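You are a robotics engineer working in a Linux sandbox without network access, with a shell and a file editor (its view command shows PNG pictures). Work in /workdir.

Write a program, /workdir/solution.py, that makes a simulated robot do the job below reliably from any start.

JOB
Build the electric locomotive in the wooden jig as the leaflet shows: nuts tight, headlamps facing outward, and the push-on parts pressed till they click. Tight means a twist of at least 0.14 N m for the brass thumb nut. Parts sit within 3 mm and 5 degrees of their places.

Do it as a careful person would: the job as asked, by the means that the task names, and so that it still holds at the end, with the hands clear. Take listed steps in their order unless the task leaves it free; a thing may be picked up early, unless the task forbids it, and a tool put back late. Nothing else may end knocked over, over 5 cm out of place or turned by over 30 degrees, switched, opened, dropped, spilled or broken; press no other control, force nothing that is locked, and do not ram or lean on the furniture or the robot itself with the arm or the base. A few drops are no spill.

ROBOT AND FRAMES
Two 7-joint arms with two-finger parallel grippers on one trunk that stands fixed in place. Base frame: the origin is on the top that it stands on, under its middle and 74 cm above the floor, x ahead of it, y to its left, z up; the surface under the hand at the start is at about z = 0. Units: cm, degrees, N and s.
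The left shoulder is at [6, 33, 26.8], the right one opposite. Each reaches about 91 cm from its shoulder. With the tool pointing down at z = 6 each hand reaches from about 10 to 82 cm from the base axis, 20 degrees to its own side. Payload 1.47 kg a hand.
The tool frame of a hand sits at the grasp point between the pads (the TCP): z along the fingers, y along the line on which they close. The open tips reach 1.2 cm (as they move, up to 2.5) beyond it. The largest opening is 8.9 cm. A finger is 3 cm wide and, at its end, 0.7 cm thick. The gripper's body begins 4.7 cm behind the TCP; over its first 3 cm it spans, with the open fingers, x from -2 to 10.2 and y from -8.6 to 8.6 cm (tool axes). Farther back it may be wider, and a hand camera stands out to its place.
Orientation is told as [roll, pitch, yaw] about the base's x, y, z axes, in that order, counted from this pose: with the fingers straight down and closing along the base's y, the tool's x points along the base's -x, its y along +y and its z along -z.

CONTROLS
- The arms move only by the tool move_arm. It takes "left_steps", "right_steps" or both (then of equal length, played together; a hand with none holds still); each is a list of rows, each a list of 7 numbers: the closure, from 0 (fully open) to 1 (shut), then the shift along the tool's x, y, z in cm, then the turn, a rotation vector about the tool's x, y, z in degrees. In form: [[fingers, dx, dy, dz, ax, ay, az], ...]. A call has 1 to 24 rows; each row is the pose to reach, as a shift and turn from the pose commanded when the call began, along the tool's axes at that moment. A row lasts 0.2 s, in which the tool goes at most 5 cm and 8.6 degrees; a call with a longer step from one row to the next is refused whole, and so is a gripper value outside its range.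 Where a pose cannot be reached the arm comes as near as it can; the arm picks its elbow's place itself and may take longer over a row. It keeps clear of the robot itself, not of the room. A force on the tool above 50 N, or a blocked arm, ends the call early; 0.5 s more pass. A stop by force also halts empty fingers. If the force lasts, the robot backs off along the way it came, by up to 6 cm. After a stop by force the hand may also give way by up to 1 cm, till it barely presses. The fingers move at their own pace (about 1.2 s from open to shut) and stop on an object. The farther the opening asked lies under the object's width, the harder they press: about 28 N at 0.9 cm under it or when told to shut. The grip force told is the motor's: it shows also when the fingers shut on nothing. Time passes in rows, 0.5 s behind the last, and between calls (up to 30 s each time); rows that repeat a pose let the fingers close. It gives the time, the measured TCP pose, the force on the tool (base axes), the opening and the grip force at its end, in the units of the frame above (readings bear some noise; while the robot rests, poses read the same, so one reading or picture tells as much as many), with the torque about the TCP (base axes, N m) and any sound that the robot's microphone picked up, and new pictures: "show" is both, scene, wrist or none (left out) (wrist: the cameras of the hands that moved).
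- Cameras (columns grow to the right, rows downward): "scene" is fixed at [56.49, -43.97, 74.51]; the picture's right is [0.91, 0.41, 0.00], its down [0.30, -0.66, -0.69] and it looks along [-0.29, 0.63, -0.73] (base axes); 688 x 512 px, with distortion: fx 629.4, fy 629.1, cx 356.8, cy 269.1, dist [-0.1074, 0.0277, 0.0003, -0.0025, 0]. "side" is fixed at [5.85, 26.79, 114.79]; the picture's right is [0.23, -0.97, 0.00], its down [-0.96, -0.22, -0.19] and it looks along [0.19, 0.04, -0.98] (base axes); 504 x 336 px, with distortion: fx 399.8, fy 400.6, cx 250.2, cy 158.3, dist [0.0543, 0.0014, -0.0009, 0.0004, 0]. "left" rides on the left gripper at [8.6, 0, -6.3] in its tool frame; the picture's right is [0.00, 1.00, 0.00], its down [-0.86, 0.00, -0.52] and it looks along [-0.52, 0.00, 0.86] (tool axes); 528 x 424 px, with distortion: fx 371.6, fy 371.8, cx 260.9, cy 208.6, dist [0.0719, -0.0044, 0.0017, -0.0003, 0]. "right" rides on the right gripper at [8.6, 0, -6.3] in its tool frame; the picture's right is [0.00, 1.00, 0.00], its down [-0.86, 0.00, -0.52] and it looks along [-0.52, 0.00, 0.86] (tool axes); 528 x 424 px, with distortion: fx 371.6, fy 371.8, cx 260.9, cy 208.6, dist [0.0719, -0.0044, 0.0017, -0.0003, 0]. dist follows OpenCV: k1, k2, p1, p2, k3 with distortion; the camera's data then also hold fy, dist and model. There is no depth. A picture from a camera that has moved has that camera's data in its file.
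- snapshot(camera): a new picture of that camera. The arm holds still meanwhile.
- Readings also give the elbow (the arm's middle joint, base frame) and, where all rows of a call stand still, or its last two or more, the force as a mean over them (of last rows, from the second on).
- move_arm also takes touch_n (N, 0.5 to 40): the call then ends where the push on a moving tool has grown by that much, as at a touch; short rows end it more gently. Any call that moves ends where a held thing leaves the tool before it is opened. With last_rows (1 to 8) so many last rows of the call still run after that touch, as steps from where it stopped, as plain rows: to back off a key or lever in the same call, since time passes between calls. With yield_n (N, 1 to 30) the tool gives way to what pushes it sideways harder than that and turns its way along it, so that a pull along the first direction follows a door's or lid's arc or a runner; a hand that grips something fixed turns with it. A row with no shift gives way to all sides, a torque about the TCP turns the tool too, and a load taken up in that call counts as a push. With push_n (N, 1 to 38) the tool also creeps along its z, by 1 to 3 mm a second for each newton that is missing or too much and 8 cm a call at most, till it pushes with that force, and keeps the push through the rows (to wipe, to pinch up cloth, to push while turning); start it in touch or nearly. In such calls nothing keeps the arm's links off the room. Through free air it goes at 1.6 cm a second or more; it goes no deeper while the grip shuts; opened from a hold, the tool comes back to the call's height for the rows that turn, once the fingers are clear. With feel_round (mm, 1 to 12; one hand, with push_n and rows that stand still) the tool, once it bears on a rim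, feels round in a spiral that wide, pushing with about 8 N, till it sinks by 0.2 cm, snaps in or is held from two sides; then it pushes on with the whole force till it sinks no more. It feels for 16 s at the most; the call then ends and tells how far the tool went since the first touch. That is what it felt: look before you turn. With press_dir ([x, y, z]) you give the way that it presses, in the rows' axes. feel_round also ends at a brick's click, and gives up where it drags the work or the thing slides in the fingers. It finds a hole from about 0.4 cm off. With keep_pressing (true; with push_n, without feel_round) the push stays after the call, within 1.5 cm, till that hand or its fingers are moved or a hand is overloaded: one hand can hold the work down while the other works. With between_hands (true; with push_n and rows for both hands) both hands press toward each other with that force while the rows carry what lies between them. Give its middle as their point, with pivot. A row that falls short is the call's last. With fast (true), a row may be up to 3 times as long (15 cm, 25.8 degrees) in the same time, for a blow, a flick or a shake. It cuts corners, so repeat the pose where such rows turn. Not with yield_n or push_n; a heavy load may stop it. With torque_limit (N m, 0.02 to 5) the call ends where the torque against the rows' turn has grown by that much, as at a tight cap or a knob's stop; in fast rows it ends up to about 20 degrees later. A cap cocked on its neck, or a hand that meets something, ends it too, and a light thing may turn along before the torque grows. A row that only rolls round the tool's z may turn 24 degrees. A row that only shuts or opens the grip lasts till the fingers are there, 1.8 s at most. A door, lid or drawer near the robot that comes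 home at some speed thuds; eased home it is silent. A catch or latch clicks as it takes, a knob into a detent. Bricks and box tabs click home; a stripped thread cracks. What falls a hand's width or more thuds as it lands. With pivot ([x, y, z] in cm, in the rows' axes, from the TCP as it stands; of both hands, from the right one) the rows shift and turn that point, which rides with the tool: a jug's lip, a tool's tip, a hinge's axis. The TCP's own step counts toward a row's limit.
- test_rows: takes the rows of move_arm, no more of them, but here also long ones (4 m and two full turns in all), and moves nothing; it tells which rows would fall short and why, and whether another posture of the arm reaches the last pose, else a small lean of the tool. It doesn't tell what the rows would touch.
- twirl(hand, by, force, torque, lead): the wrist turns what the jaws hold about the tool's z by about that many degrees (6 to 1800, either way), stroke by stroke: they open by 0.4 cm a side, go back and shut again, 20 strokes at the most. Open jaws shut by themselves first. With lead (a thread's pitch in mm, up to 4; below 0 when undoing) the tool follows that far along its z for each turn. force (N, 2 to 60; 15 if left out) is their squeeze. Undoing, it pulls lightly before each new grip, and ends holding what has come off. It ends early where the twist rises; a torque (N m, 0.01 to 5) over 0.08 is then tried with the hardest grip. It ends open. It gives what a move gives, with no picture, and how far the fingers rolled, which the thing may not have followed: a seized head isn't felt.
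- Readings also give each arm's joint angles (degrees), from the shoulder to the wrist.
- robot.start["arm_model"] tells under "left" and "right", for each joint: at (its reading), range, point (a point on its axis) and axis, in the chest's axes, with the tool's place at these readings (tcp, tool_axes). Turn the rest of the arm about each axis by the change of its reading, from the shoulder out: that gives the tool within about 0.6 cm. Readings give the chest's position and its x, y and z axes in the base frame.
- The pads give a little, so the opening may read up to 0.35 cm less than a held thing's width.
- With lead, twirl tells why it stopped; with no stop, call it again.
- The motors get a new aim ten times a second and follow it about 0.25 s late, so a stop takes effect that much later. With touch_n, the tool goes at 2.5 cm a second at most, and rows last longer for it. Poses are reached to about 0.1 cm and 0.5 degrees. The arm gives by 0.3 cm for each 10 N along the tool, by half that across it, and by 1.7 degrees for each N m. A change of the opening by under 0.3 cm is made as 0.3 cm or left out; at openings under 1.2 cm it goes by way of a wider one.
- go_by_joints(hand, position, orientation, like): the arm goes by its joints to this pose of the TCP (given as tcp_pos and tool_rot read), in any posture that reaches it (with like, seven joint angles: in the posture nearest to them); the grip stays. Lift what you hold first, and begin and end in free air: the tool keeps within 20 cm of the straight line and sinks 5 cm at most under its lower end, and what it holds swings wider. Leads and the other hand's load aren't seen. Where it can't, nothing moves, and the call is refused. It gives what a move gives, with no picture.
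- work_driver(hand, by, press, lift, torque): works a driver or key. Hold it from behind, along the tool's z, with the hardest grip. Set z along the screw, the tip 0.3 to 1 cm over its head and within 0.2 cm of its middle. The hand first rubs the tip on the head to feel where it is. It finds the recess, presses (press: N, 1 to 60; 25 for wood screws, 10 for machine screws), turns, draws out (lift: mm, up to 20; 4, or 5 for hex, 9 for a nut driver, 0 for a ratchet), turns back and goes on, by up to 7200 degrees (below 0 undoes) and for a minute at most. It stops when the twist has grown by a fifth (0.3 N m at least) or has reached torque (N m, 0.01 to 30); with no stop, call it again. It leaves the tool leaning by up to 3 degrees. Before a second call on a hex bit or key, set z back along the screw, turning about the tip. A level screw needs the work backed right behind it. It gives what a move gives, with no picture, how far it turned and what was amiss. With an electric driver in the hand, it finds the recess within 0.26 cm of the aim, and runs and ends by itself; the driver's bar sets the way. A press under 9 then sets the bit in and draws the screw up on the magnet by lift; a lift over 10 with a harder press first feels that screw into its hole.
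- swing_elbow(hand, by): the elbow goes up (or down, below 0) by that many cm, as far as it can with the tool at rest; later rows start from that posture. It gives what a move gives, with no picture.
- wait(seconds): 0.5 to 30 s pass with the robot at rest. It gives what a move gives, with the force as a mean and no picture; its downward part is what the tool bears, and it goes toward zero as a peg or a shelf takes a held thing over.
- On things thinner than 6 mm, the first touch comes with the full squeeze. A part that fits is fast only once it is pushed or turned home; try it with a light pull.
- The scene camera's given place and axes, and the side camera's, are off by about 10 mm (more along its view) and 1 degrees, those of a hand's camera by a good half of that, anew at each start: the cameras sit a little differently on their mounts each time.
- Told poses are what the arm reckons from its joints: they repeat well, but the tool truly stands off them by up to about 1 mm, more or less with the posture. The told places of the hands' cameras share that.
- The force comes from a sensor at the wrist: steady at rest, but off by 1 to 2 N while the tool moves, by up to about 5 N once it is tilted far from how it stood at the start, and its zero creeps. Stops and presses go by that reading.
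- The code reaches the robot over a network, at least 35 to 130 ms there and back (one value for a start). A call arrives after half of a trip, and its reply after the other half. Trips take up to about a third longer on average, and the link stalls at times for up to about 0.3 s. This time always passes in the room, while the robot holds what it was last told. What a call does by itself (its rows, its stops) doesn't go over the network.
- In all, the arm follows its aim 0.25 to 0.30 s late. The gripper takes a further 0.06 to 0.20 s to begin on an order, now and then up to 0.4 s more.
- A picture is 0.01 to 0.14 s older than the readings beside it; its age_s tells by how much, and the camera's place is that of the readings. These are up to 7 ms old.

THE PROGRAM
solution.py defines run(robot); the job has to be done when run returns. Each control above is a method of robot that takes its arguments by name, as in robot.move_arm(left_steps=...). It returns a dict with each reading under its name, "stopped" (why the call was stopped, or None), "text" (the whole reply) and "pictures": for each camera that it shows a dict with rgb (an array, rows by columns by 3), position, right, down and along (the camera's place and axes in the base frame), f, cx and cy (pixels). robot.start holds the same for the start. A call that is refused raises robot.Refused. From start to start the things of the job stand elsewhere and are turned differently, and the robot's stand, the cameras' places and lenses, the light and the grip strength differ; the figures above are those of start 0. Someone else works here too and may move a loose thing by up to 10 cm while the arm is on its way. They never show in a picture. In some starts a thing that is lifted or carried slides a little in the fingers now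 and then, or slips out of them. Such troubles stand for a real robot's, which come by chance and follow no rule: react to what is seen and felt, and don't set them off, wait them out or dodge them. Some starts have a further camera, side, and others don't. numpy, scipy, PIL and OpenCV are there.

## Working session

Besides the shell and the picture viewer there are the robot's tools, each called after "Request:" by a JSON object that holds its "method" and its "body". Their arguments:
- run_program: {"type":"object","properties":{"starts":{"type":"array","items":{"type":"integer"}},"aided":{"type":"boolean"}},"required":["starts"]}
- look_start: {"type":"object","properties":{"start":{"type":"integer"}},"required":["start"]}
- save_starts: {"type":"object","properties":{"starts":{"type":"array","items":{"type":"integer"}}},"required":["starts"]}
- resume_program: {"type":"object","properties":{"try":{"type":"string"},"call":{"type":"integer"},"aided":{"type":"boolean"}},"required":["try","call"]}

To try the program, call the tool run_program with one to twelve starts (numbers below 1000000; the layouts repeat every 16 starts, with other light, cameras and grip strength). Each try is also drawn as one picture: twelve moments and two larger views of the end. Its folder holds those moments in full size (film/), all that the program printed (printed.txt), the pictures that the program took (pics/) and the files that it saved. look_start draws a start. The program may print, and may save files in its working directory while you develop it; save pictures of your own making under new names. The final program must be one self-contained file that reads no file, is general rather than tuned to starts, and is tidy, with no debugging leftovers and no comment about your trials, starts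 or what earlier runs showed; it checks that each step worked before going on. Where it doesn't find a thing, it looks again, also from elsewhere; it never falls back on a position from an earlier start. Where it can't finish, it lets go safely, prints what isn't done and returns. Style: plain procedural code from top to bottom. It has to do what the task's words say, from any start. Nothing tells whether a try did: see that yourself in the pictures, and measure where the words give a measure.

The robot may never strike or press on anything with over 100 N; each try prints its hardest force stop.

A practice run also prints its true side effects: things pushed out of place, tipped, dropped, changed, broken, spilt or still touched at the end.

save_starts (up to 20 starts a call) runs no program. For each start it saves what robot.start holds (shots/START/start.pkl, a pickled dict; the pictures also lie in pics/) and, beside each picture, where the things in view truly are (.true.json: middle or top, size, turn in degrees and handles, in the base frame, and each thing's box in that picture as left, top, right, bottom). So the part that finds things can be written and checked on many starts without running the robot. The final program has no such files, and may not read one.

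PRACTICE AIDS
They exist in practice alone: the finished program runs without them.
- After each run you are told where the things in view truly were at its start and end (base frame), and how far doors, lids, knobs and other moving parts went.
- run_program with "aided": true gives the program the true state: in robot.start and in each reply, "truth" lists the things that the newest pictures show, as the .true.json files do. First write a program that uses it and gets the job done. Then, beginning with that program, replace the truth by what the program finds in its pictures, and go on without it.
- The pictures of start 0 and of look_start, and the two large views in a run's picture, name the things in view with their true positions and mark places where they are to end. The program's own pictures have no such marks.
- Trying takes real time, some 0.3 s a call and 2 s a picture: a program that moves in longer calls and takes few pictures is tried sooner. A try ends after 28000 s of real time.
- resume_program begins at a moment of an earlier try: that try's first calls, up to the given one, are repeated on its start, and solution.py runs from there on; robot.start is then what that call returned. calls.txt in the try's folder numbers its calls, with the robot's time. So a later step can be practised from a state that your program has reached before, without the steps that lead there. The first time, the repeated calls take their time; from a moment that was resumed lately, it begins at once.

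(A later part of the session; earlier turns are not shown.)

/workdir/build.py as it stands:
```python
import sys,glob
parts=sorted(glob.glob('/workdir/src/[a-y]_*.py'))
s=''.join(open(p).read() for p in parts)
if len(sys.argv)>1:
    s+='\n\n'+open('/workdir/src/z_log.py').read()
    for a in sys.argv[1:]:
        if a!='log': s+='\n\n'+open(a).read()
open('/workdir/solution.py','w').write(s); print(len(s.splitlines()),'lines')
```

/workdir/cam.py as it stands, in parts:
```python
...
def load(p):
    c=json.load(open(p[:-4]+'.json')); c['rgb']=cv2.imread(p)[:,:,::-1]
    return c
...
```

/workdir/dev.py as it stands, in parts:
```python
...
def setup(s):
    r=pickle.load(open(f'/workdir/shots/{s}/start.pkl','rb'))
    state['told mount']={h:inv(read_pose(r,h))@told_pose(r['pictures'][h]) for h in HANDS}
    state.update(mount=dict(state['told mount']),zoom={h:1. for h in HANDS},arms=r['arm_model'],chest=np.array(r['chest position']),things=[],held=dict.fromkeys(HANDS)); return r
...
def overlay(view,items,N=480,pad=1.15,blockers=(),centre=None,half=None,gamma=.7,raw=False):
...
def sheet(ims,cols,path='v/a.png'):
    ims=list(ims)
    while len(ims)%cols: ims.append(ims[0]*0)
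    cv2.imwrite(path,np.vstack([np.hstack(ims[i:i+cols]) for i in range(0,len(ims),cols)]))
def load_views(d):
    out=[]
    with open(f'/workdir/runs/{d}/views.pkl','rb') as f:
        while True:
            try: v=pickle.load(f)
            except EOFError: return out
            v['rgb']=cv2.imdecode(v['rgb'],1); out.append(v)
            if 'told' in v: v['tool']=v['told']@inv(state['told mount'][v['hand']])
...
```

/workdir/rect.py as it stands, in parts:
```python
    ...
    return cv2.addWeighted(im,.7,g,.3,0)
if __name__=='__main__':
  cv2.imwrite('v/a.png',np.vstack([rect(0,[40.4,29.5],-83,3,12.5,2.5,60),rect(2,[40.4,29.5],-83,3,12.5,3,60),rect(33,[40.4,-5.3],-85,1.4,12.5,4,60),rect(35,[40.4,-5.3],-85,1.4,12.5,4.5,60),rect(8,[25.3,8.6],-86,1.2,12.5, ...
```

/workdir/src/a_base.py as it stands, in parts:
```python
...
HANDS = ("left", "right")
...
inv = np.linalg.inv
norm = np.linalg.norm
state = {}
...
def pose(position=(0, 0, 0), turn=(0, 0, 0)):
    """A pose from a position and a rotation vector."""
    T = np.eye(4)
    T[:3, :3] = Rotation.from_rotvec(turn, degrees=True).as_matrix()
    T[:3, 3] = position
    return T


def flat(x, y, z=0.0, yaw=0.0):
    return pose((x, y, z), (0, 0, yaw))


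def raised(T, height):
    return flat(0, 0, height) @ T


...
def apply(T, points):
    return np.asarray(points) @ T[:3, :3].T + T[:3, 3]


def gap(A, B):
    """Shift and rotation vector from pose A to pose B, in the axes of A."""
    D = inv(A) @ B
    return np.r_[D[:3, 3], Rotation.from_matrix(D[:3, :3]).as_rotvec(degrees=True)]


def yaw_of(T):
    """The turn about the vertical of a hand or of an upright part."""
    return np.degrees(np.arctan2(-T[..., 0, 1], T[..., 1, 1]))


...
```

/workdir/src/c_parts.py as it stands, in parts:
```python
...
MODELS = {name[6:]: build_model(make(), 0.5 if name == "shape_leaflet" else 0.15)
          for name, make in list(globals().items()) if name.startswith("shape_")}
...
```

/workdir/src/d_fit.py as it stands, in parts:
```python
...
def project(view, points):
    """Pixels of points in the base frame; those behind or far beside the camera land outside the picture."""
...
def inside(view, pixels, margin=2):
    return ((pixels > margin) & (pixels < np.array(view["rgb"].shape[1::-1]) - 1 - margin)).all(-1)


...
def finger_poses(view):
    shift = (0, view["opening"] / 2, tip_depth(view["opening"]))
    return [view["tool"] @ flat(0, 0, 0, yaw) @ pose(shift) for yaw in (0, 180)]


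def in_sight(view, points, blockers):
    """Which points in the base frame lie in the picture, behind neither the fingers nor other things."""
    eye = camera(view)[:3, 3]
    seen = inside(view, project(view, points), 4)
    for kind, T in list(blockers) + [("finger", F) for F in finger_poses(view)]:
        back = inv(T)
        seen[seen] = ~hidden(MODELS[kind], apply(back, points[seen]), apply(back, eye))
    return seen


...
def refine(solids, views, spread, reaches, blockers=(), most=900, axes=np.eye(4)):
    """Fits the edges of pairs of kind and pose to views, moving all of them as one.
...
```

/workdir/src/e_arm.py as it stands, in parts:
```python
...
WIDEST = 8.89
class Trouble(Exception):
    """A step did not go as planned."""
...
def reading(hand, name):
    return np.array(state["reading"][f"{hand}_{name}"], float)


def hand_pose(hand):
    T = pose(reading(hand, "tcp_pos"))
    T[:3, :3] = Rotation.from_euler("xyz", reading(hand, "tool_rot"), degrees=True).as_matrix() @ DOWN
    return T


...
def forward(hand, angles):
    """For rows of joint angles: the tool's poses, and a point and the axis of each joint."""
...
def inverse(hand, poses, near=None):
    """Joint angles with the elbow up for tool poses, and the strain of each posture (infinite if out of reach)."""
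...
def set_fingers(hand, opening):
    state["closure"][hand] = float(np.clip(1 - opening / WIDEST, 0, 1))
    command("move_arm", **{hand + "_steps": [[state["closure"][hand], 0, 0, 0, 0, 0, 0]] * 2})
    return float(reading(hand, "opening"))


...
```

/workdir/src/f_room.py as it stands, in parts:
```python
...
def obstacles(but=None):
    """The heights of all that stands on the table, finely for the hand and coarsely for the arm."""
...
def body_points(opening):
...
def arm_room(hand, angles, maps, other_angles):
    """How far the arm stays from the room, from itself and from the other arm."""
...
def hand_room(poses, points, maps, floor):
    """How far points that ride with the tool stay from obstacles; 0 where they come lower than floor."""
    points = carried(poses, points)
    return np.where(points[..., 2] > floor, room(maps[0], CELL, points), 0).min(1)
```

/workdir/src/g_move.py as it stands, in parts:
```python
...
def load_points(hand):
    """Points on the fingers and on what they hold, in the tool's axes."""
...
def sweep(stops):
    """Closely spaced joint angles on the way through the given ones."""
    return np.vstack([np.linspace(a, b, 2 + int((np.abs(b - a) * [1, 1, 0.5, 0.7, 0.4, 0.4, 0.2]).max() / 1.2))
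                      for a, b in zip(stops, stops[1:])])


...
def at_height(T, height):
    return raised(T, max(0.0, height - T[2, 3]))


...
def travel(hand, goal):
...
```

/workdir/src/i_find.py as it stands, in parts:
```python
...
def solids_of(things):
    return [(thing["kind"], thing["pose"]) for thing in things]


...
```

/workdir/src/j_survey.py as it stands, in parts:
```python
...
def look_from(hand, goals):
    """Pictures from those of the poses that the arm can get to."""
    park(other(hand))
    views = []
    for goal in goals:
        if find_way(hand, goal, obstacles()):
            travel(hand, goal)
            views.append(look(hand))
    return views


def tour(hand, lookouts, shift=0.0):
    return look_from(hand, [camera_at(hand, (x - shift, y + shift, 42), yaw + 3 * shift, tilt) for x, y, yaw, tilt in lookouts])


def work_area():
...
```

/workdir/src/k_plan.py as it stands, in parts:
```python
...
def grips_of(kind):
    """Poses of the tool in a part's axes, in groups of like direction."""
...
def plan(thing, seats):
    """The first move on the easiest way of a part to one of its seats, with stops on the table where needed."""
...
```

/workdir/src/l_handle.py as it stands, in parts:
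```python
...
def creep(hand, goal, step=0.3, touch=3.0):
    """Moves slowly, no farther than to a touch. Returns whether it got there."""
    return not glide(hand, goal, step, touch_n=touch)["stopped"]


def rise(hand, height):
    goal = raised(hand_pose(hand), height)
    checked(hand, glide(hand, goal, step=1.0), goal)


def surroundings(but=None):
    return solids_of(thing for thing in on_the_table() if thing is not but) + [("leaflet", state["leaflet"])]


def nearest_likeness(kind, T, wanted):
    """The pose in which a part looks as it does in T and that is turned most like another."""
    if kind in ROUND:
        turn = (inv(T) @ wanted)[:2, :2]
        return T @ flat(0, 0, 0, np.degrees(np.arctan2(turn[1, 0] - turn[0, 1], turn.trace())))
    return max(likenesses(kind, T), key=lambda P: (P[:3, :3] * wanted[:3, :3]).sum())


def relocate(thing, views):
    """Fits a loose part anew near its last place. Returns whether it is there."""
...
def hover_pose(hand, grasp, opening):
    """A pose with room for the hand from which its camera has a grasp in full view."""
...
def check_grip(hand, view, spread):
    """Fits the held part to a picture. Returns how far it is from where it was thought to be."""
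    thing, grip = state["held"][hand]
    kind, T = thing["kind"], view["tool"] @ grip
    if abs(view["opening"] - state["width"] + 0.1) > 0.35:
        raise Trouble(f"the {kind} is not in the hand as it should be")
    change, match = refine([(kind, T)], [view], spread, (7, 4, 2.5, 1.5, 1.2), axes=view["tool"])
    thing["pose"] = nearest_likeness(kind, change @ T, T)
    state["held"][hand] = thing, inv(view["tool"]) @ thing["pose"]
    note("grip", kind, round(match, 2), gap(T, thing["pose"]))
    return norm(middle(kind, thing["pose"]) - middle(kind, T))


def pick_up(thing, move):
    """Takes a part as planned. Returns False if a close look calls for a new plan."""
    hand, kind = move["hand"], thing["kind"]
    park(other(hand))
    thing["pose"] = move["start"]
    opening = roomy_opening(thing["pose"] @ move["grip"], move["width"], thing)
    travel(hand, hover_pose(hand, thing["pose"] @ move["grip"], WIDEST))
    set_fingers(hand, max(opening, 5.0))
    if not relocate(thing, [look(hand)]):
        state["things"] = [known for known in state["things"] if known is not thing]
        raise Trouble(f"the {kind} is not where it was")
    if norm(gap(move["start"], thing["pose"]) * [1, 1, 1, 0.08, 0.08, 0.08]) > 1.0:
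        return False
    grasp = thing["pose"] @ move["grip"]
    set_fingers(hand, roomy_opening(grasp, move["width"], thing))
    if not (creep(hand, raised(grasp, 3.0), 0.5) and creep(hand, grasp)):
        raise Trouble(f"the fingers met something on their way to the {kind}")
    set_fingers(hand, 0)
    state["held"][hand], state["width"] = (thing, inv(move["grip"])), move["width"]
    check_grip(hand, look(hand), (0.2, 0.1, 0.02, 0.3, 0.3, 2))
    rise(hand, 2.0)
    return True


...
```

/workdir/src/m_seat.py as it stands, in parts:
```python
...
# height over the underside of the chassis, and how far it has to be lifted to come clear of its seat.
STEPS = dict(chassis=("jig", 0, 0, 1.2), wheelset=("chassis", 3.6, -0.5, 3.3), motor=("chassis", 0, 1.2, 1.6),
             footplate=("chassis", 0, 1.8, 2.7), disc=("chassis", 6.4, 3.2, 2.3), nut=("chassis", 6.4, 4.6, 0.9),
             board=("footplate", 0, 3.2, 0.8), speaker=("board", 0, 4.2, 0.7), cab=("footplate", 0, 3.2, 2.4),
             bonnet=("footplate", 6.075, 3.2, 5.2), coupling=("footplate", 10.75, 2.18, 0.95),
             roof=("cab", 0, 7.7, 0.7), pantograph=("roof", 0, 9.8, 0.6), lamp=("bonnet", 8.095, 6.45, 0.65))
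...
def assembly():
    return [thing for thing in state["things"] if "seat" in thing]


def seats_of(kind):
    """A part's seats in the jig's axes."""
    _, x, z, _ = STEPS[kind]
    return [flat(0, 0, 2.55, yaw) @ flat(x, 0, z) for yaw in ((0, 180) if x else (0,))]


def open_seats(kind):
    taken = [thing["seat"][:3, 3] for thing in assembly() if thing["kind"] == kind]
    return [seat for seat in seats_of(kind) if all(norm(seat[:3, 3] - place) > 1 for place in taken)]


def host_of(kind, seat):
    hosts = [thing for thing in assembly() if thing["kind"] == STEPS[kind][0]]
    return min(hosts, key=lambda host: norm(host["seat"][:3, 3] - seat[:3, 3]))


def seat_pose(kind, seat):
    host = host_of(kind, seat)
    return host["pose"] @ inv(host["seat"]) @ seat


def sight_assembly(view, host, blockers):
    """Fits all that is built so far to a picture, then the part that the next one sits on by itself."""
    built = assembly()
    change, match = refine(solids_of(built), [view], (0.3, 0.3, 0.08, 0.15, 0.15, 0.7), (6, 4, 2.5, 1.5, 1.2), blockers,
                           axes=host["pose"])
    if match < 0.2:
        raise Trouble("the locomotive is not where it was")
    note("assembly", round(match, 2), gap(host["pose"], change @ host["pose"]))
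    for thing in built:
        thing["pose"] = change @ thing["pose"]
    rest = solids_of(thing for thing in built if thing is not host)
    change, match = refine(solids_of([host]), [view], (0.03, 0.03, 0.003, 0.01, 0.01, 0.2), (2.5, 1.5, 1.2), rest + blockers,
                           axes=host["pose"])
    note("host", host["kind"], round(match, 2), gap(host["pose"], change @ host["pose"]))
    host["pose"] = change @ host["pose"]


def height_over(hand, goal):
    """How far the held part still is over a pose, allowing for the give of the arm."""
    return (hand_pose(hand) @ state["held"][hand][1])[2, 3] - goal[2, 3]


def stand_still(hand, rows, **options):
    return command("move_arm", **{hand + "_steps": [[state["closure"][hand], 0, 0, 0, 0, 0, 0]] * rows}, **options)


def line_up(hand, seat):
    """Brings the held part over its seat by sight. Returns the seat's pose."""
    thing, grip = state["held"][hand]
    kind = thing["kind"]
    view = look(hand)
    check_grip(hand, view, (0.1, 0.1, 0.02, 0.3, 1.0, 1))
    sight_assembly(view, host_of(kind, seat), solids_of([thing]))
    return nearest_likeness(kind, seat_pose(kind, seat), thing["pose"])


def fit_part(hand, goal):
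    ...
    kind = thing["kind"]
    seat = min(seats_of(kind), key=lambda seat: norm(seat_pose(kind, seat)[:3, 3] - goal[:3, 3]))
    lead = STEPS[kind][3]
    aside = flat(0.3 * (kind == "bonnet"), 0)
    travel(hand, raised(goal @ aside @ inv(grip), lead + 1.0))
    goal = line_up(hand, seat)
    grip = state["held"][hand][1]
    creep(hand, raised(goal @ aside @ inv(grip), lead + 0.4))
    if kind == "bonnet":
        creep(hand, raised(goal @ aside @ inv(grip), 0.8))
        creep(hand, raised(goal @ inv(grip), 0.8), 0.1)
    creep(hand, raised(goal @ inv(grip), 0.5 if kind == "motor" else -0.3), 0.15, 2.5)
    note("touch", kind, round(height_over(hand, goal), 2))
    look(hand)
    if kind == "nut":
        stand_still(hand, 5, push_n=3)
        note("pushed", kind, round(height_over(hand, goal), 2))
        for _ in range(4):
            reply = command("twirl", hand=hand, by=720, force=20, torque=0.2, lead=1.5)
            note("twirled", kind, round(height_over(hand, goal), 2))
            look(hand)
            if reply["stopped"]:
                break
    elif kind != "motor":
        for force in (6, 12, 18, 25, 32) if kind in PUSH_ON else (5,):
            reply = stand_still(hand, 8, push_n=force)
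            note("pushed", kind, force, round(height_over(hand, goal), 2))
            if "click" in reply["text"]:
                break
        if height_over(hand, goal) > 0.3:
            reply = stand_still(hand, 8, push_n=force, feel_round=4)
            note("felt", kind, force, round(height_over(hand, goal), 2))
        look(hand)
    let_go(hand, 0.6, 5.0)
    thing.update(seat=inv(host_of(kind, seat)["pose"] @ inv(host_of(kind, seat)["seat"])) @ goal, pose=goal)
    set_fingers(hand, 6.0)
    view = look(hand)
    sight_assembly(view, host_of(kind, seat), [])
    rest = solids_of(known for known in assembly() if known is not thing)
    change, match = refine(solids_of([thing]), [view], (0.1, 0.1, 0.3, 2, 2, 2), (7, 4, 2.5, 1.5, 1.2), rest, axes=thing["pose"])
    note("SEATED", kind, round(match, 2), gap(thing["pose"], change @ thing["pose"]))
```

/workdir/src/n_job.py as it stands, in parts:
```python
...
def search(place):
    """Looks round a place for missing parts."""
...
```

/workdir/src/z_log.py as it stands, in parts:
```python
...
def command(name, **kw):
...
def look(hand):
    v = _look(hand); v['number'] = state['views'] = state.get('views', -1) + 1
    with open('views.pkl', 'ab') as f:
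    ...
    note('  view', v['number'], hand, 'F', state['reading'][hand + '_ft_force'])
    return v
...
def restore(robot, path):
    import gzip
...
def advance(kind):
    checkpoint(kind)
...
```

View /workdir/runs/012_start12/film.png

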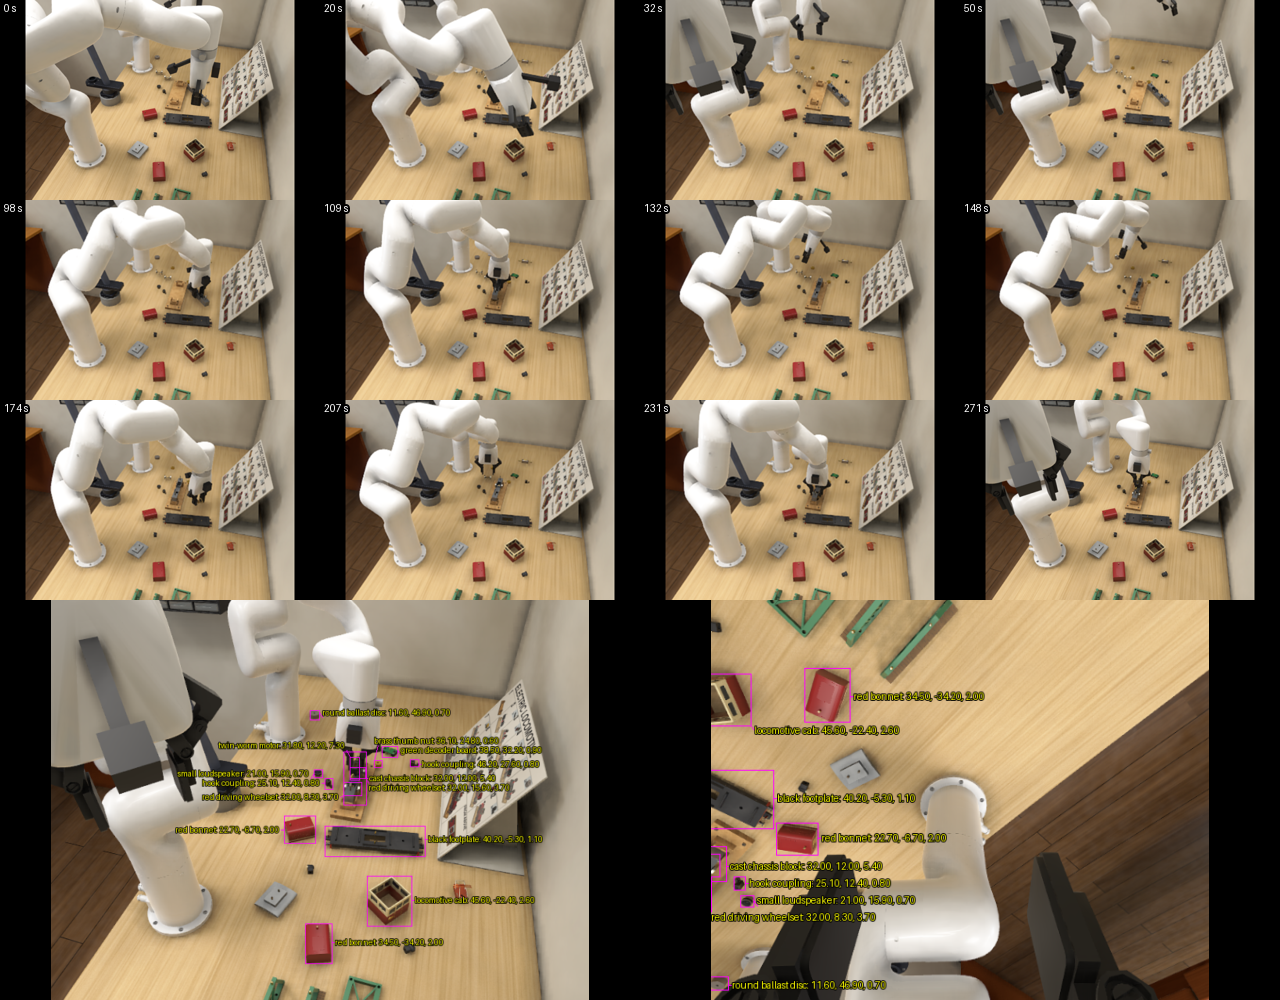

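```bash
cd /workdir; cat > show.py <<'E'
exec(open('dev.py').read())
def use(v):
    state.update(mount=v['mount'],zoom=v['zoom'],wood=v['wood']); state['told mount']=v['told mount']
def items_of(v):
    it=list(v['things'])
    if v['held']: it.append((v['held'][0],v['tool']@v['held'][1]))
    return it
if __name__=='__main__':
    V=load_views(sys.argv[1]); V={v['number']:v for v in V}; ims=[]; half=int(os.environ.get('HALF',212)); N=int(os.environ.get('N',480))
    for a in sys.argv[2:]:
        raw=a.endswith('r'); v=V[int(a.rstrip('r'))]; use(v)
        c=(264,212) if half>=212 else project(v,apply(v['tool'],[(0,0,float(os.environ.get('Z',2.5)))]))[0]
        it=[(k,T) for k,T in items_of(v) if inside(v,project(v,apply(T,MODELS[k]['edge']))).any()]
        im=overlay(v,it,N=N,centre=c,half=half,raw=raw); cv2.putText(im,a,(5,20),0,.6,(255,255,0),2); ims.append(im)
    sheet(ims,min(len(ims),int(os.environ.get('COLS',3))))
E
python show.py 012_start12 14 15 17 20r 26 35; grep -n '>' runs/012_start12/log.txt | sed -n '/\[59 /,/\[68 /p;/\[109 /,/\[117 /p' | cut -c1-420
```

```text
50:[59 t=110 cpu=35]   > move_arm r (3, [1.0, 0.11, -0.14, 0.76, 0.31, -0.2, 0.03]) {'touch_n': 3.0} tcp [31.93, 12.31, 6.96] [0.0, -0.1, -90.0] F [-0.2, -0.2, -2.2] M [0.03, -0.03, 0.0] w 2.41 27.1 q [59, 22, 1, 116, -1, 42, -29]  
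51:[60 t=112 cpu=35]   > move_arm r (13, [1.0, 0.02, 0.01, 1.95, 0.31, -0.2, 0.03]) {'touch_n': 2.5} tcp [31.94, 12.29, 6.1] [-0.5, -0.2, -90.3] F [0.0, -0.3, -2.7] M [0.04, -0.07, 0.13] w 2.41 27.0 q [59, 24, 1, 116, 0, 42, -29] ["stopped in row 7 (right hand): the force on the tool changed by as much as was asked; the commanded pose now lies on the row's line, as far along as the tool got"] {'stopped': "stopped in 
54:[63 t=115 cpu=35]   > move_arm r (8, [1.0, 0.0, 0.0, 0.0, 0.0, 0.0, 0.0]) {'push_n': 5} tcp [31.97, 12.3, 5.96] [-0.5, 0.4, -90.3] F [-1.6, -4.4, 3.3] M [0.38, 0.04, 0.15] w 2.41 26.9 q [58, 23, 2, 116, 0, 40, -30]  
56:[64 t=117 cpu=35]   > move_arm r (8, [1.0, 0.0, 0.0, 0.0, 0.0, 0.0, 0.0]) {'push_n': 5, 'feel_round': 4} tcp [31.91, 12.18, 5.45] [0.1, -1.8, -90.2] F [0.5, 0.1, -2.1] M [-0.03, -0.02, 0.05] w 2.41 27.2 q [60, 25, 1, 115, -2, 42, -28] ['the right tool went since the first touch: [-0.05, -0.09, -0.54]', 'stopped in row 8 (right hand): it sank and bears again, or is held from two sides; the commanded pose is now the
59:[67 t=120 cpu=35]   > move_arm r (2, [0.66, 0.0, 0.0, 0.0, 0.0, 0.0, 0.0])  tcp [31.92, 12.26, 5.42] [0.2, -1.8, -90.2] F [0.0, 0.0, -0.2] M [0.0, 0.0, 0.0] w 2.97 0.1 q [60, 25, 1, 115, -2, 42, -28]  
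60:[68 t=122 cpu=35]   > move_arm r (6, [0.66, -0.16, 0.02, -5.0, 0.0, 0.0, -0.0])  tcp [31.9, 12.22, 10.46] [0.2, -1.7, -90.2] F [-0.1, 0.0, -0.3] M [0.0, -0.02, 0.0] w 2.97 0.0 q [59, 19, 1, 113, -2, 49, -28]  
107:[109 t=180 cpu=42]   > move_arm r (2, [1.0, -0.02, 0.0, 0.58, -0.39, 0.08, -0.24]) {'touch_n': 3.0} tcp [31.91, 15.87, 8.8] [0.3, -0.1, -89.4] F [0.0, -0.2, -0.7] M [0.04, -0.02, 0.01] w 3.89 26.2 q [62, 25, 0, 107, -1, 47, -28]  
108:[110 t=184 cpu=42]   > move_arm r (14, [1.0, -0.01, -0.01, 1.98, 0.05, -0.06, 0.13]) {'touch_n': 2.5} tcp [31.87, 15.87, 6.81] [0.3, -0.1, -89.4] F [-0.4, -0.4, -0.4] M [0.05, -0.06, 0.01] w 3.89 26.9 q [62, 27, 1, 108, -1, 44, -28]  
109:[111 t=187 cpu=42]   > move_arm r (14, [1.0, -0.02, 0.04, 1.97, 0.11, -0.12, 0.26]) {'touch_n': 2.5} tcp [31.89, 15.81, 5.42] [0.3, -0.1, -89.9] F [-0.4, -0.2, 0.1] M [0.0, -0.07, 0.01] w 3.89 27.1 q [62, 29, 1, 108, -1, 43, -27] ["stopped in row 13 (right hand): the force on the tool changed by as much as was asked; the commanded pose now lies on the row's line, as far along as the tool got"] {'stopped': "stoppe
112:[114 t=190 cpu=42]   > move_arm r (8, [1.0, 0.0, 0.0, 0.0, 0.0, 0.0, 0.0]) {'push_n': 5} tcp [31.9, 15.81, 5.42] [0.4, -0.1, -89.8] F [-2.0, -3.2, 5.7] M [-0.07, -0.05, 0.04] w 3.89 26.9 q [62, 29, 1, 108, -1, 43, -27]  
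115:[117 t=194 cpu=42]   > move_arm r (2, [0.51, 0.0, 0.0, 0.0, 0.0, 0.0, 0.0])  tcp [31.91, 15.81, 5.42] [0.3, -0.1, -89.9] F [-0.3, -0.1, -0.3] M [0.01, -0.06, 0.01] w 4.37 0.1 q [62, 29, 1, 108, -1, 43, -27]  
```

View /workdir/v/a.png

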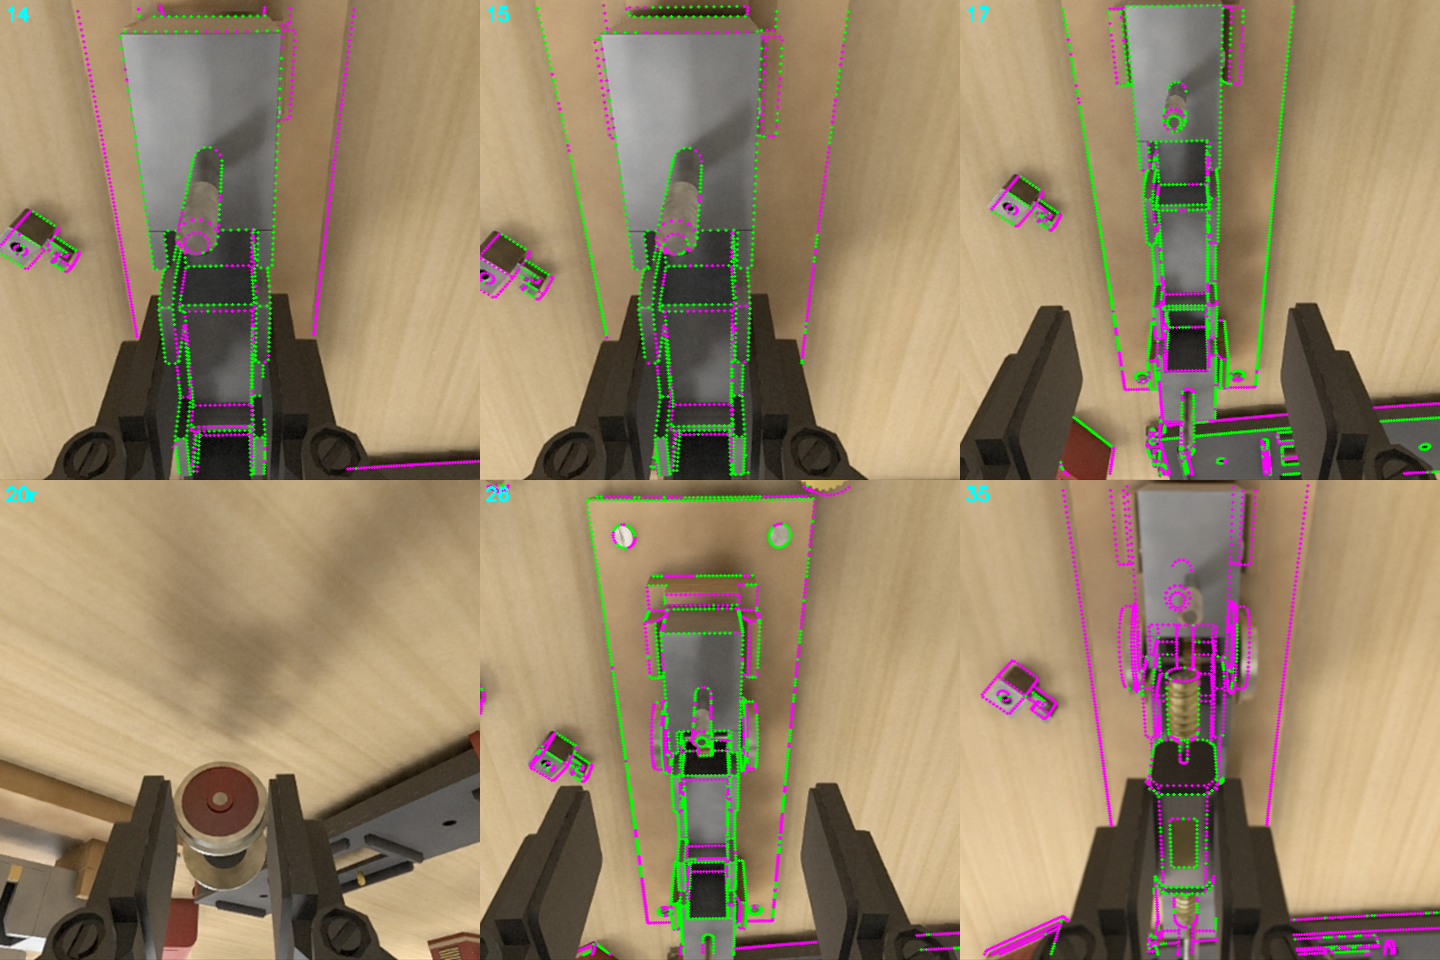

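```bash
cd /workdir; grep '>' runs/012_start12/log.txt | sed -n '/\[53 /,/\[69 /p;/\[140 /,/\[150 /p' | sed "s/{'stopped.*//; s/q \[[^]]*\]//; s/move_arm //" | cut -c1-400; python - <<'E'
exec(open('show.py').read().split("if __name__")[0])
V=load_views('012_start12')
for v in V[12:]:
    use(v)
    j=[T for k,T in v['things'] if k=='jig'][0]
    tr=[(t['name'][-9:],t['centre'],t['yaw']) for t in (v['truth'] or []) if 'chassis' in t['name']] if isinstance(v['truth'],list) else v['truth'].keys()
    print(v['number'],v['hand'],j[:3,3],round(yaw_of(j),2),tr)
print(V[20]['truth'][0] if isinstance(V[20]['truth'],list) else V[20]['truth'])
for h in HANDS: print(gap(v['told mount'][h],v['mount'][h]),v['zoom'][h])
E
```

```text
[53 t=102 cpu=35]   > r (2, [1.0, -0.01, -0.0, -2.0, 0.0, -0.0, -0.0])  tcp [42.36, 14.08, 4.77] [-0.1, -0.2, -48.8] F [-0.1, -0.2, -2.3] M [0.03, 0.0, 0.0] w 2.41 26.8   
[54 t=104 cpu=35]   > r (1, [1.0, -0.01, -0.01, -3.23, 0.0, -0.0, -0.0])  tcp [42.36, 14.1, 7.96] [-0.1, -0.2, -48.8] F [0.0, -0.5, -2.1] M [0.07, 0.0, -0.01] w 2.41 26.7   
[55 t=105 cpu=35]   > go_by_joints r   tcp [32.07, 12.19, 7.95] [-0.4, -0.2, -90.1] F [0.1, -0.1, -2.2] M [0.02, 0.0, 0.01] w 2.41 26.9   
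[56 t=107 cpu=35]   > r (1, [1.0, 0.02, 0.0, 0.33, -0.27, 0.06, 0.08])  tcp [32.08, 12.22, 7.67] [0.0, -0.1, -90.0] F [-0.1, -0.2, -2.2] M [0.04, -0.02, 0.0] w 2.41 27.2   
[59 t=110 cpu=35]   > r (3, [1.0, 0.11, -0.14, 0.76, 0.31, -0.2, 0.03]) {'touch_n': 3.0} tcp [31.93, 12.31, 6.96] [0.0, -0.1, -90.0] F [-0.2, -0.2, -2.2] M [0.03, -0.03, 0.0] w 2.41 27.1   
[60 t=112 cpu=35]   > r (13, [1.0, 0.02, 0.01, 1.95, 0.31, -0.2, 0.03]) {'touch_n': 2.5} tcp [31.94, 12.29, 6.1] [-0.5, -0.2, -90.3] F [0.0, -0.3, -2.7] M [0.04, -0.07, 0.13] w 2.41 27.0  ["stopped in row 7 (right hand): the force on the tool changed by as much as was asked; the commanded pose now lies on the row's line, as far along as the tool got"] 
[63 t=115 cpu=35]   > r (8, [1.0, 0.0, 0.0, 0.0, 0.0, 0.0, 0.0]) {'push_n': 5} tcp [31.97, 12.3, 5.96] [-0.5, 0.4, -90.3] F [-1.6, -4.4, 3.3] M [0.38, 0.04, 0.15] w 2.41 26.9   
[64 t=117 cpu=35]   > r (8, [1.0, 0.0, 0.0, 0.0, 0.0, 0.0, 0.0]) {'push_n': 5, 'feel_round': 4} tcp [31.91, 12.18, 5.45] [0.1, -1.8, -90.2] F [0.5, 0.1, -2.1] M [-0.03, -0.02, 0.05] w 2.41 27.2  ['the right tool went since the first touch: [-0.05, -0.09, -0.54]', 'stopped in row 8 (right hand): it sank and bears again, or is held from two sides; the commanded pose is now the measured one'] 
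[67 t=120 cpu=35]   > r (2, [0.66, 0.0, 0.0, 0.0, 0.0, 0.0, 0.0])  tcp [31.92, 12.26, 5.42] [0.2, -1.8, -90.2] F [0.0, 0.0, -0.2] M [0.0, 0.0, 0.0] w 2.97 0.1   
[68 t=122 cpu=35]   > r (6, [0.66, -0.16, 0.02, -5.0, 0.0, 0.0, -0.0])  tcp [31.9, 12.22, 10.46] [0.2, -1.7, -90.2] F [-0.1, 0.0, -0.3] M [0.0, -0.02, 0.0] w 2.97 0.0   
[69 t=123 cpu=35]   > r (2, [0.33, 0.0, 0.0, 0.0, 0.0, 0.0, 0.0])  tcp [31.9, 12.22, 10.45] [0.2, -1.7, -90.2] F [-0.1, 0.0, -0.2] M [0.0, -0.02, 0.0] w 5.96 0.1   
[140 t=221 cpu=43]   > r (2, [1.0, 0.05, 0.04, 0.52, -0.23, -0.18, 0.29]) {'touch_n': 3.0} tcp [31.94, 8.75, 8.89] [-0.3, -0.1, -90.6] F [0.0, 0.1, -0.7] M [-0.01, 0.0, 0.01] w 3.89 26.3   
[141 t=225 cpu=43]   > r (14, [1.0, 0.01, -0.01, 2.03, -0.12, -0.09, -0.1]) {'touch_n': 2.5} tcp [31.94, 8.74, 6.82] [-0.2, -0.6, -90.6] F [-0.3, 0.0, -0.5] M [0.05, -0.06, 0.01] w 3.89 26.1   
[142 t=228 cpu=43]   > r (14, [1.0, 0.05, -0.03, 1.99, -0.13, 0.32, -0.21]) {'touch_n': 2.5} tcp [31.94, 8.77, 5.5] [0.3, -0.4, -90.6] F [-0.1, -0.6, 0.2] M [0.05, 0.01, 0.01] w 3.89 26.5  ["stopped in row 12 (right hand): the force on the tool changed by as much as was asked; the commanded pose now lies on the row's line, as far along as the tool got"] 
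[145 t=231 cpu=43]   > r (8, [1.0, 0.0, 0.0, 0.0, 0.0, 0.0, 0.0]) {'push_n': 5} tcp [31.93, 8.8, 5.5] [0.4, -0.3, -90.6] F [0.7, -1.4, 3.4] M [0.02, 0.03, 0.02] w 3.89 26.3   
[146 t=237 cpu=43]   > r (8, [1.0, 0.0, 0.0, 0.0, 0.0, 0.0, 0.0]) {'push_n': 5, 'feel_round': 4} tcp [31.93, 8.62, 5.51] [0.4, 1.1, -90.4] F [-0.5, 0.8, 0.8] M [0.0, -0.04, 0.02] w 3.89 26.2  ['the right tool went since the first touch: [-0.02, -0.17, 0.01]', 'stopped in row 8 (right hand): it sank and bears again, or is held from two sides; the commanded pose is now the measured one'] 
[149 t=240 cpu=43]   > r (2, [0.51, 0.0, 0.0, 0.0, 0.0, 0.0, 0.0])  tcp [31.96, 8.62, 5.51] [0.4, 1.1, -90.4] F [-0.3, 0.0, -0.3] M [0.0, -0.04, 0.01] w 4.4 0.0   
[150 t=242 cpu=43]   > r (5, [0.51, 0.1, 0.03, -5.0, -0.0, -0.0, -0.0])  tcp [31.93, 8.6, 10.51] [0.4, 1.1, -90.4] F [-0.3, -0.2, -0.3] M [0.02, -0.05, 0.0] w 4.4 0.0   
12 right [32.07 12.1  -0.01] 90.01 [('sis block', [42.5, 14.0, 2.8], 131.0)]
13 right [32.07 12.1  -0.01] 90.01 [('sis block', [42.5, 14.1, 2.8], 131.0)]
14 right [32.07 12.1  -0.01] 90.01 [('sis block', [32.1, 12.1, 7.6], 90.0)]
15 right [31.93 12.21 -0.14] 90.13 [('sis block', [32.0, 12.2, 6.0], 90.0)]
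16 right [31.93 12.21 -0.14] 90.13 [('sis block', [32.0, 12.0, 5.4], 90.0)]
17 right [31.93 12.21 -0.14] 90.13 [('sis block', [32.0, 12.0, 5.4], 90.0)]
18 right [31.93 12.19 -0.1 ] 90.13 [('sis block', [32.0, 12.0, 5.4], 90.0)]
19 right [31.93 12.19 -0.1 ] 90.13 [('sis block', [32.0, 12.0, 5.4], 90.0)]
20 right [31.93 12.19 -0.1 ] 90.13 [('sis block', [32.0, 12.0, 5.4], 90.0)]
21 right [31.93 12.19 -0.1 ] 90.13 [('sis block', [32.0, 12.0, 5.4], 90.0)]
22 right [31.93 12.19 -0.1 ] 90.13 [('sis block', [32.0, 12.0, 5.4], 90.0)]
23 right [31.93 12.19 -0.1 ] 90.13 [('sis block', [32.0, 12.0, 5.4], 90.0)]
24 right [31.95 12.22 -0.07] 90.07 [('sis block', [32.0, 12.1, 5.4], 90.0)]
25 right [31.95 12.22 -0.07] 90.07 [('sis block', [32.0, 12.1, 5.4], 90.0)]
26 right [31.95 12.22 -0.07] 90.07 [('sis block', [32.0, 12.1, 5.4], 90.0)]
27 right [31.93 12.22 -0.11] 90.11 [('sis block', [32.0, 12.1, 5.4], 90.0)]
28 right [31.93 12.22 -0.11] 90.11 [('sis block', [32.0, 12.1, 5.4], 90.0)]
29 right [31.93 12.22 -0.11] 90.11 [('sis block', [32.0, 12.1, 5.4], 90.0)]
30 right [31.94 12.24 -0.09] 90.05 [('sis block', [32.0, 12.0, 5.4], 90.0)]
31 right [31.94 12.24 -0.09] 90.05 [('sis block', [32.0, 12.0, 5.4], 90.0)]
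32 right [31.94 12.24 -0.09] 90.05 [('sis block', [32.0, 12.0, 5.4], 90.0)]
33 left [31.94 12.16 -0.06] 90.18 [('sis block', [32.0, 12.0, 5.4], 90.0)]
34 left [31.94 12.16 -0.06] 90.18 [('sis block', [32.0, 12.0, 5.4], 90.0)]
35 left [31.94 12.16 -0.06] 90.18 [('sis block', [32.0, 12.0, 5.4], 90.0)]
{'name': 'cast chassis block', 'centre': [32.0, 12.0, 5.4], 'size': [16.8, 2.4, 5.5], 'yaw': 90.0, 'tilt': 0, 'foot_top_z': [2.6, 8.1]}
[ 0.35  0.05 -0.16  0.18  0.21 -0.11] 1.0011582651757274
[ 0.36 -0.   -0.82  0.    0.35  0.54] 0.9989131961219025
```

```bash
cd /workdir; cat > t.py <<'E'
exec(open('show.py').read().split("if __name__")[0])
V=load_views('012_start12')
print([ (t['name'][-9:],t['centre'],t['foot_top_z']) for t in V[32]['truth'] if 'wheel' in t['name'] or 'chassis' in t['name']])
for n in (17,23,26,29,32,35):
    v=V[n]; use(v); built=[(k,T) for k,T in v['things'] if k=='jig' or T[2,3]>1.5]
    bl=[(v['held'][0],v['tool']@v['held'][1])] if v['held'] else []
    for sp in ((0.3,0.3,0.08,.15,.15,.7),(0.3,0.3,0.3,.02,.02,.7)):
        ch,m=refine(built[:2],[v],sp,(16,10,6,4,2.5,1.5,1.2),bl)
        J=ch@built[0][1]; print(n,v['hand'],round(m,2),J[:3,3],Rotation.from_matrix(J[:3,:3]).as_euler('xyz',degrees=True),end='   |  ')
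    print()
# fingers
for n in (0,5,12,13,17,19,22,33,34,35):
    v=V[n]; use(v)
    ch,m=refine([('finger',F) for F in finger_poses(v)],[v],(.3,.3,.3,.01,.01,.01),(5,3,2,1.5,1.2),axes=v['tool'])
    print(n,v['hand'],v['opening'],round(m,2),gap(v['tool'],ch@v['tool']))
E
python t.py
```

```text
[('sis block', [32.0, 12.0, 5.4], [2.6, 8.1]), (' wheelset', [32.0, 15.6, 3.7], [2.0, 5.4]), (' wheelset', [32.0, 8.3, 3.7], [2.0, 5.4])]
17 right 0.74 [31.92 12.2  -0.1 ] [-0.12  0.17 90.01]   |  17 right 0.72 [31.91 12.22 -0.08] [ 0.03  0.   90.  ]   |  
23 right 0.71 [31.95 12.22 -0.07] [-0.08  0.18 90.07]   |  23 right 0.71 [31.95 12.22 -0.07] [-0.12  0.17 90.07]   |  
26 right 0.72 [31.93 12.22 -0.11] [-0.    0.14 90.12]   |  26 right 0.72 [31.93 12.22 -0.11] [-0.08  0.17 90.13]   |  
29 right 0.76 [31.94 12.22 -0.13] [ 0.01  0.18 90.11]   |  29 right 0.76 [31.94 12.22 -0.13] [ 0.02  0.13 90.11]   |  
32 right 0.71 [31.93 12.14 -0.09] [ 0.02  0.25 90.22]   |  32 right 0.71 [31.94 12.14 -0.09] [ 0.    0.18 90.22]   |  
35 left 0.52 [32.17 11.86  0.01] [ 0.03  0.24 90.09]   |  35 left 0.53 [32.17 11.87  0.03] [-0.    0.22 90.08]   |  
0 right 8.88 0.35 [ 0.07 -0.02  0.07  0.    0.    0.  ]
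5 left 8.88 0.15 [ 0.1  -0.02 -0.01 -0.   -0.    0.  ]
12 right 5.01 0.69 [-0.01  0.02  0.   -0.   -0.   -0.  ]
13 right 2.41 0.46 [-0.14 -0.    0.09 -0.   -0.   -0.  ]
17 right 5.96 0.62 [ 0.01  0.   -0.   -0.   -0.   -0.  ]
19 right 2.83 0.7 [-0.27 -0.    0.24 -0.    0.   -0.  ]
22 right 3.89 0.59 [-0.2  -0.01 -0.09 -0.   -0.   -0.  ]
33 left 5.01 0.61 [-0.01 -0.    0.04 -0.   -0.    0.  ]
34 left 1.68 0.61 [-0.21 -0.01  0.18 -0.    0.   -0.  ]
35 left 1.68 0.61 [-0.24 -0.    0.02  0.   -0.    0.  ]
```

```bash
cd /workdir; ls runs/012_start0 runs/012_start12; cat > t.py <<'E'
exec(open('show.py').read().split("if __name__")[0])
import gzip
def ck(run,n):
    state.update(pickle.load(gzip.open(glob.glob(f'runs/{run}/ck_{n:04d}_*')[0])))
    line=[l for l in open(f'runs/{run}/log.txt') if '>' in l and ' tcp ' in l and int(l[1:].split()[0])<=n]; r={'time_s':0}
    for h in HANDS:
        l=[l for l in line if re.search(r'> \w+ '+h[0]+' ',l)][-1]; m=re.search(r"tcp (\[.*?\]) (\[.*?\]) F .* w (\S+) \S+ q (\[.*?\])",l)
        r.update({h+'_tcp_pos':eval(m[1]),h+'_tool_rot':eval(m[2]),h+'_opening':float(m[3]),h+'_joint angles':eval(m[4])})
    state['reading']=r
def note(*a): print(*a)
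E
cp t.py ck.py; cat > t.py <<'E'
exec(open('ck.py').read())
ck('012_start0',69)
th=[t for t in state['things'] if t['kind']=='chassis'][0]
move=plan(th,[seat_pose('chassis',s) for s in seats_of('chassis')]); hand=move['hand']
g=hover_pose(hand,move['start']@move['grip'],WIDEST); print(g,hand_pose(hand)); maps=obstacles()
q,s=inverse(hand,g); print(q,s,reading(hand,'joint angles'),reading('left','joint angles'))
for height in (0,10,16,26,36):
    stops=[at_height(hand_pose(hand),height),at_height(g,height),g]; a,s=inverse(hand,stops); A=sweep(a[:2]); P=forward(hand,A)[0]
    print(height,s,arm_room(hand,A,maps,reading('left','joint angles'))[::4].round(1),hand_room(P,load_points(hand),maps,1)[::4],hand_room(P,body_points(3.4),maps,1)[::4])
E
python t.py
```

```text
runs/012_start0:
calls.txt
ck_0046_chassis.pkl.gz
ck_0069_chassis.pkl.gz
film
film.png
log.txt
pics
printed.txt
solution.py
views.pkl

runs/012_start12:
calls.txt
ck_0040_chassis.pkl.gz
ck_0071_wheelset.pkl.gz
ck_0092_wheelset.pkl.gz
ck_0121_wheelset.pkl.gz
ck_0153_motor.pkl.gz
film
film.png
log.txt
pics
printed.txt
solution.py
views.pkl
[[-1.    0.    0.   16.88]
 [ 0.    1.    0.   13.12]
 [ 0.    0.   -1.    8.84]
 [ 0.    0.    0.    1.  ]] [[-0.95  0.   -0.31 17.36]
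 [ 0.    1.    0.01 13.16]
 [ 0.31  0.01 -0.95  7.13]
 [ 0.    0.    0.    1.  ]]
[[  76.75   12.5    -0.    126.47   -0.     41.03 -103.24]] [0.] [  65.   19.    5.  121.   21.   48. -125.] [-14. -29.   0.  98.   0. 111.   0.]
0 [0.06 0.   0.  ] [ 3.5  2.5 -0.5] [1.75 2.5  2.5 ] [2.5 2.5 2.5]
10 [0.06 0.   0.  ] [ 3.5  2.5 -0.5] [2.5 2.5 2.5] [2.5 2.5 2.5]
16 [0.05 0.   0.  ] [4.5 1.5] [2.5 2.5] [2.5 2.5]
26 [0.04 0.   0.  ] [ 4.5  1.5 -0.5] [2.5 2.5 2.5] [2.5 2.5 2.5]
36 [0.04 0.   0.  ] [ 4.5  2.5 -0.5] [2.5 2.5 2.5] [2.5 2.5 2.5]
```

```bash
cd /workdir; python - <<'E'
import re
p='src/d_fit.py'; s=open(p).read()
s=s.replace('''    for kind, T in list(blockers) + [("finger", F) for F in finger_poses(view)]:''','''    for kind, T in list(blockers) + view.get("load", []) + [("finger", F) for F in finger_poses(view)]:''')
open(p,'w').write(s)
p='src/l_handle.py'; s=open(p).read()
s=s.replace('''    state["held"][hand] = thing, inv(view["tool"]) @ thing["pose"]
''','''    state["held"][hand], view["load"] = (thing, inv(view["tool"]) @ thing["pose"]), solids_of([thing])
''')
s=s.replace('''    if not relocate(thing, [look(hand)]):''','''    views = [look(hand)]
    if not relocate(thing, views):''')
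s=s.replace('''    set_fingers(hand, 0)
    state["held"][hand], state["width"] = (thing, inv(move["grip"])), move["width"]
    check_grip(hand, look(hand), (0.2, 0.1, 0.02, 0.3, 0.3, 2))
''','''    views.append(look(hand))
    change, match = refine(solids_of([thing]), views, (0.3, 0.3, 0.15, 0.1, 0.1, 1), (5, 3, 2, 1.5, 1.2), surroundings(thing))
    note("two views", round(match, 2), gap(thing["pose"], change @ thing["pose"]), (change @ thing["pose"])[2, 3].round(2))
    set_fingers(hand, 0)
    view = look(hand)
    state["held"][hand], state["width"] = (thing, inv(view["tool"]) @ change @ thing["pose"]), move["width"]
    check_grip(hand, view, (0.1, 0.1, 0.003, 0.1, 0.1, 2))
''')
open(p,'w').write(s)
p='src/m_seat.py'; s=open(p).read()
a=s.index('def sight_assembly'); b=s.index('def height_over')
s=s[:a]+'''def sight_assembly(views, host):
    """Fits all that is built so far to pictures, then the part that the next one sits on by itself."""
    built = assembly()
    change, match = refine(solids_of(built), views, (0.4, 0.4, 0.15, 0.15, 0.15, 0.7), (14, 9, 6, 4, 2.5, 1.5, 1.2),
                           most=600, axes=host["pose"])
    if match < 0.2:
        raise Trouble("the locomotive is not where it was")
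    note("assembly", round(match, 2), gap(host["pose"], change @ host["pose"]), (change @ built[0]["pose"])[:3, 3])
    for thing in built:
        thing["pose"] = change @ thing["pose"]
    rest = solids_of(thing for thing in built if thing is not host)
    change, match = refine(solids_of([host]), views, (0.03, 0.03, 0.003, 0.01, 0.01, 0.2), (2.5, 1.5, 1.2), rest,
                           axes=host["pose"])
    note("host", host["kind"], round(match, 2), gap(host["pose"], change @ host["pose"]))
    host["pose"] = change @ host["pose"]


'''+s[b:]
a=s.index('def line_up'); b=s.index('    if kind == "bonnet":')
s=s[:a]+'''def line_up(hand, seat, views):
    """Looks at the held part and at its seat. Returns the seat's pose."""
    thing = state["held"][hand][0]
    views.append(look(hand))
    check_grip(hand, views[-1], (0.1, 0.1, 0.003, 0.1, 0.5, 1))
    sight_assembly(views, host_of(thing["kind"], seat))
    return nearest_likeness(thing["kind"], seat_pose(thing["kind"], seat), thing["pose"])


def fit_part(hand, goal):
    thing, grip = state["held"][hand]
    kind = thing["kind"]
    seat = min(seats_of(kind), key=lambda seat: norm(seat_pose(kind, seat)[:3, 3] - goal[:3, 3]))
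    lead = STEPS[kind][3]
    aside = flat(0.3 * (kind == "bonnet"), 0)
    travel(hand, raised(goal @ aside @ inv(grip), lead + 5.0))
    views = []
    goal = line_up(hand, seat, views)
    creep(hand, raised(goal @ aside @ inv(state["held"][hand][1]), lead + 0.6), 0.5)
    goal = line_up(hand, seat, views)
    grip = state["held"][hand][1]
    creep(hand, raised(goal @ aside @ inv(grip), lead + 0.3))
'''+s[b:]
s=s.replace('''    sight_assembly(view, host_of(kind, seat), [])''','''    sight_assembly([view], host_of(kind, seat))''')
s=s.replace('''    note("touch", kind, round(height_over(hand, goal), 2))''','''    note("touch", kind, gap(goal, hand_pose(hand) @ grip))''')
s=s.replace('''note("pushed", kind, force, round(height_over(hand, goal), 2))''','''note("pushed", kind, force, gap(goal, hand_pose(hand) @ grip))''')
s=s.replace('''note("felt", kind, force, round(height_over(hand, goal), 2))''','''note("felt", kind, force, gap(goal, hand_pose(hand) @ grip))''')
s=s.replace('wheelset=("chassis", 3.6, -0.5, 3.3)','wheelset=("chassis", 3.6, -0.3, 3.1)')
open(p,'w').write(s)
E
mkdir -p ck; cp runs/012_start12/ck_0153_motor.pkl.gz ck/a.gz
cat > x_a.py <<'E'
def run(robot):
    try:
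        restore(robot, '/workdir/ck/a.gz')
        hand='right'
        for t in assembly():
            if t['kind']=='wheelset': t['pose']=raised(t['pose'],.2); t['seat']=raised(t['seat'],.2)
        T0=hand_pose(hand); C=T0.copy(); rng=np.random.default_rng(0)
        for k in range(24):
            d=np.zeros(6)
            if k<8: d[2]=0.3*(-1)**(k//4)
            elif k<16: d[:2]=rng.normal(0,.05,2)
            elif k<20: d[:2]=rng.normal(0,1,2)
            command('move_arm',right_steps=[[state['closure'][hand],*d.tolist()]]*(1 if k%2 else 3)); C=C@pose(d[:3],d[3:]); note('NOISE',d[:3],gap(C,hand_pose(hand)))
        w=[t for t in assembly() if t['kind']=='wheelset'][1]; g=w['pose']@grips_of('wheelset')[grips_of('wheelset')['use']=='fitting']['tool']
        g=min(g,key=lambda G:norm(gap(hand_pose(hand),G)[3:])); set_fingers(hand,4.8); creep(hand,raised(g,4)); creep(hand,g); set_fingers(hand,0)
        for f in (5,10,20,28): stand_still(hand,8,push_n=f)
        set_fingers(hand,4.8); rise(hand,5); look(hand)
        for kind in STEPS:
            while open_seats(kind): advance(kind)
    except Exception: note('CRASH', _tb.format_exc()); print('CRASH', _tb.format_exc()[-200:])
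E
python build.py x_a.py
```

```text
1790 lines
```

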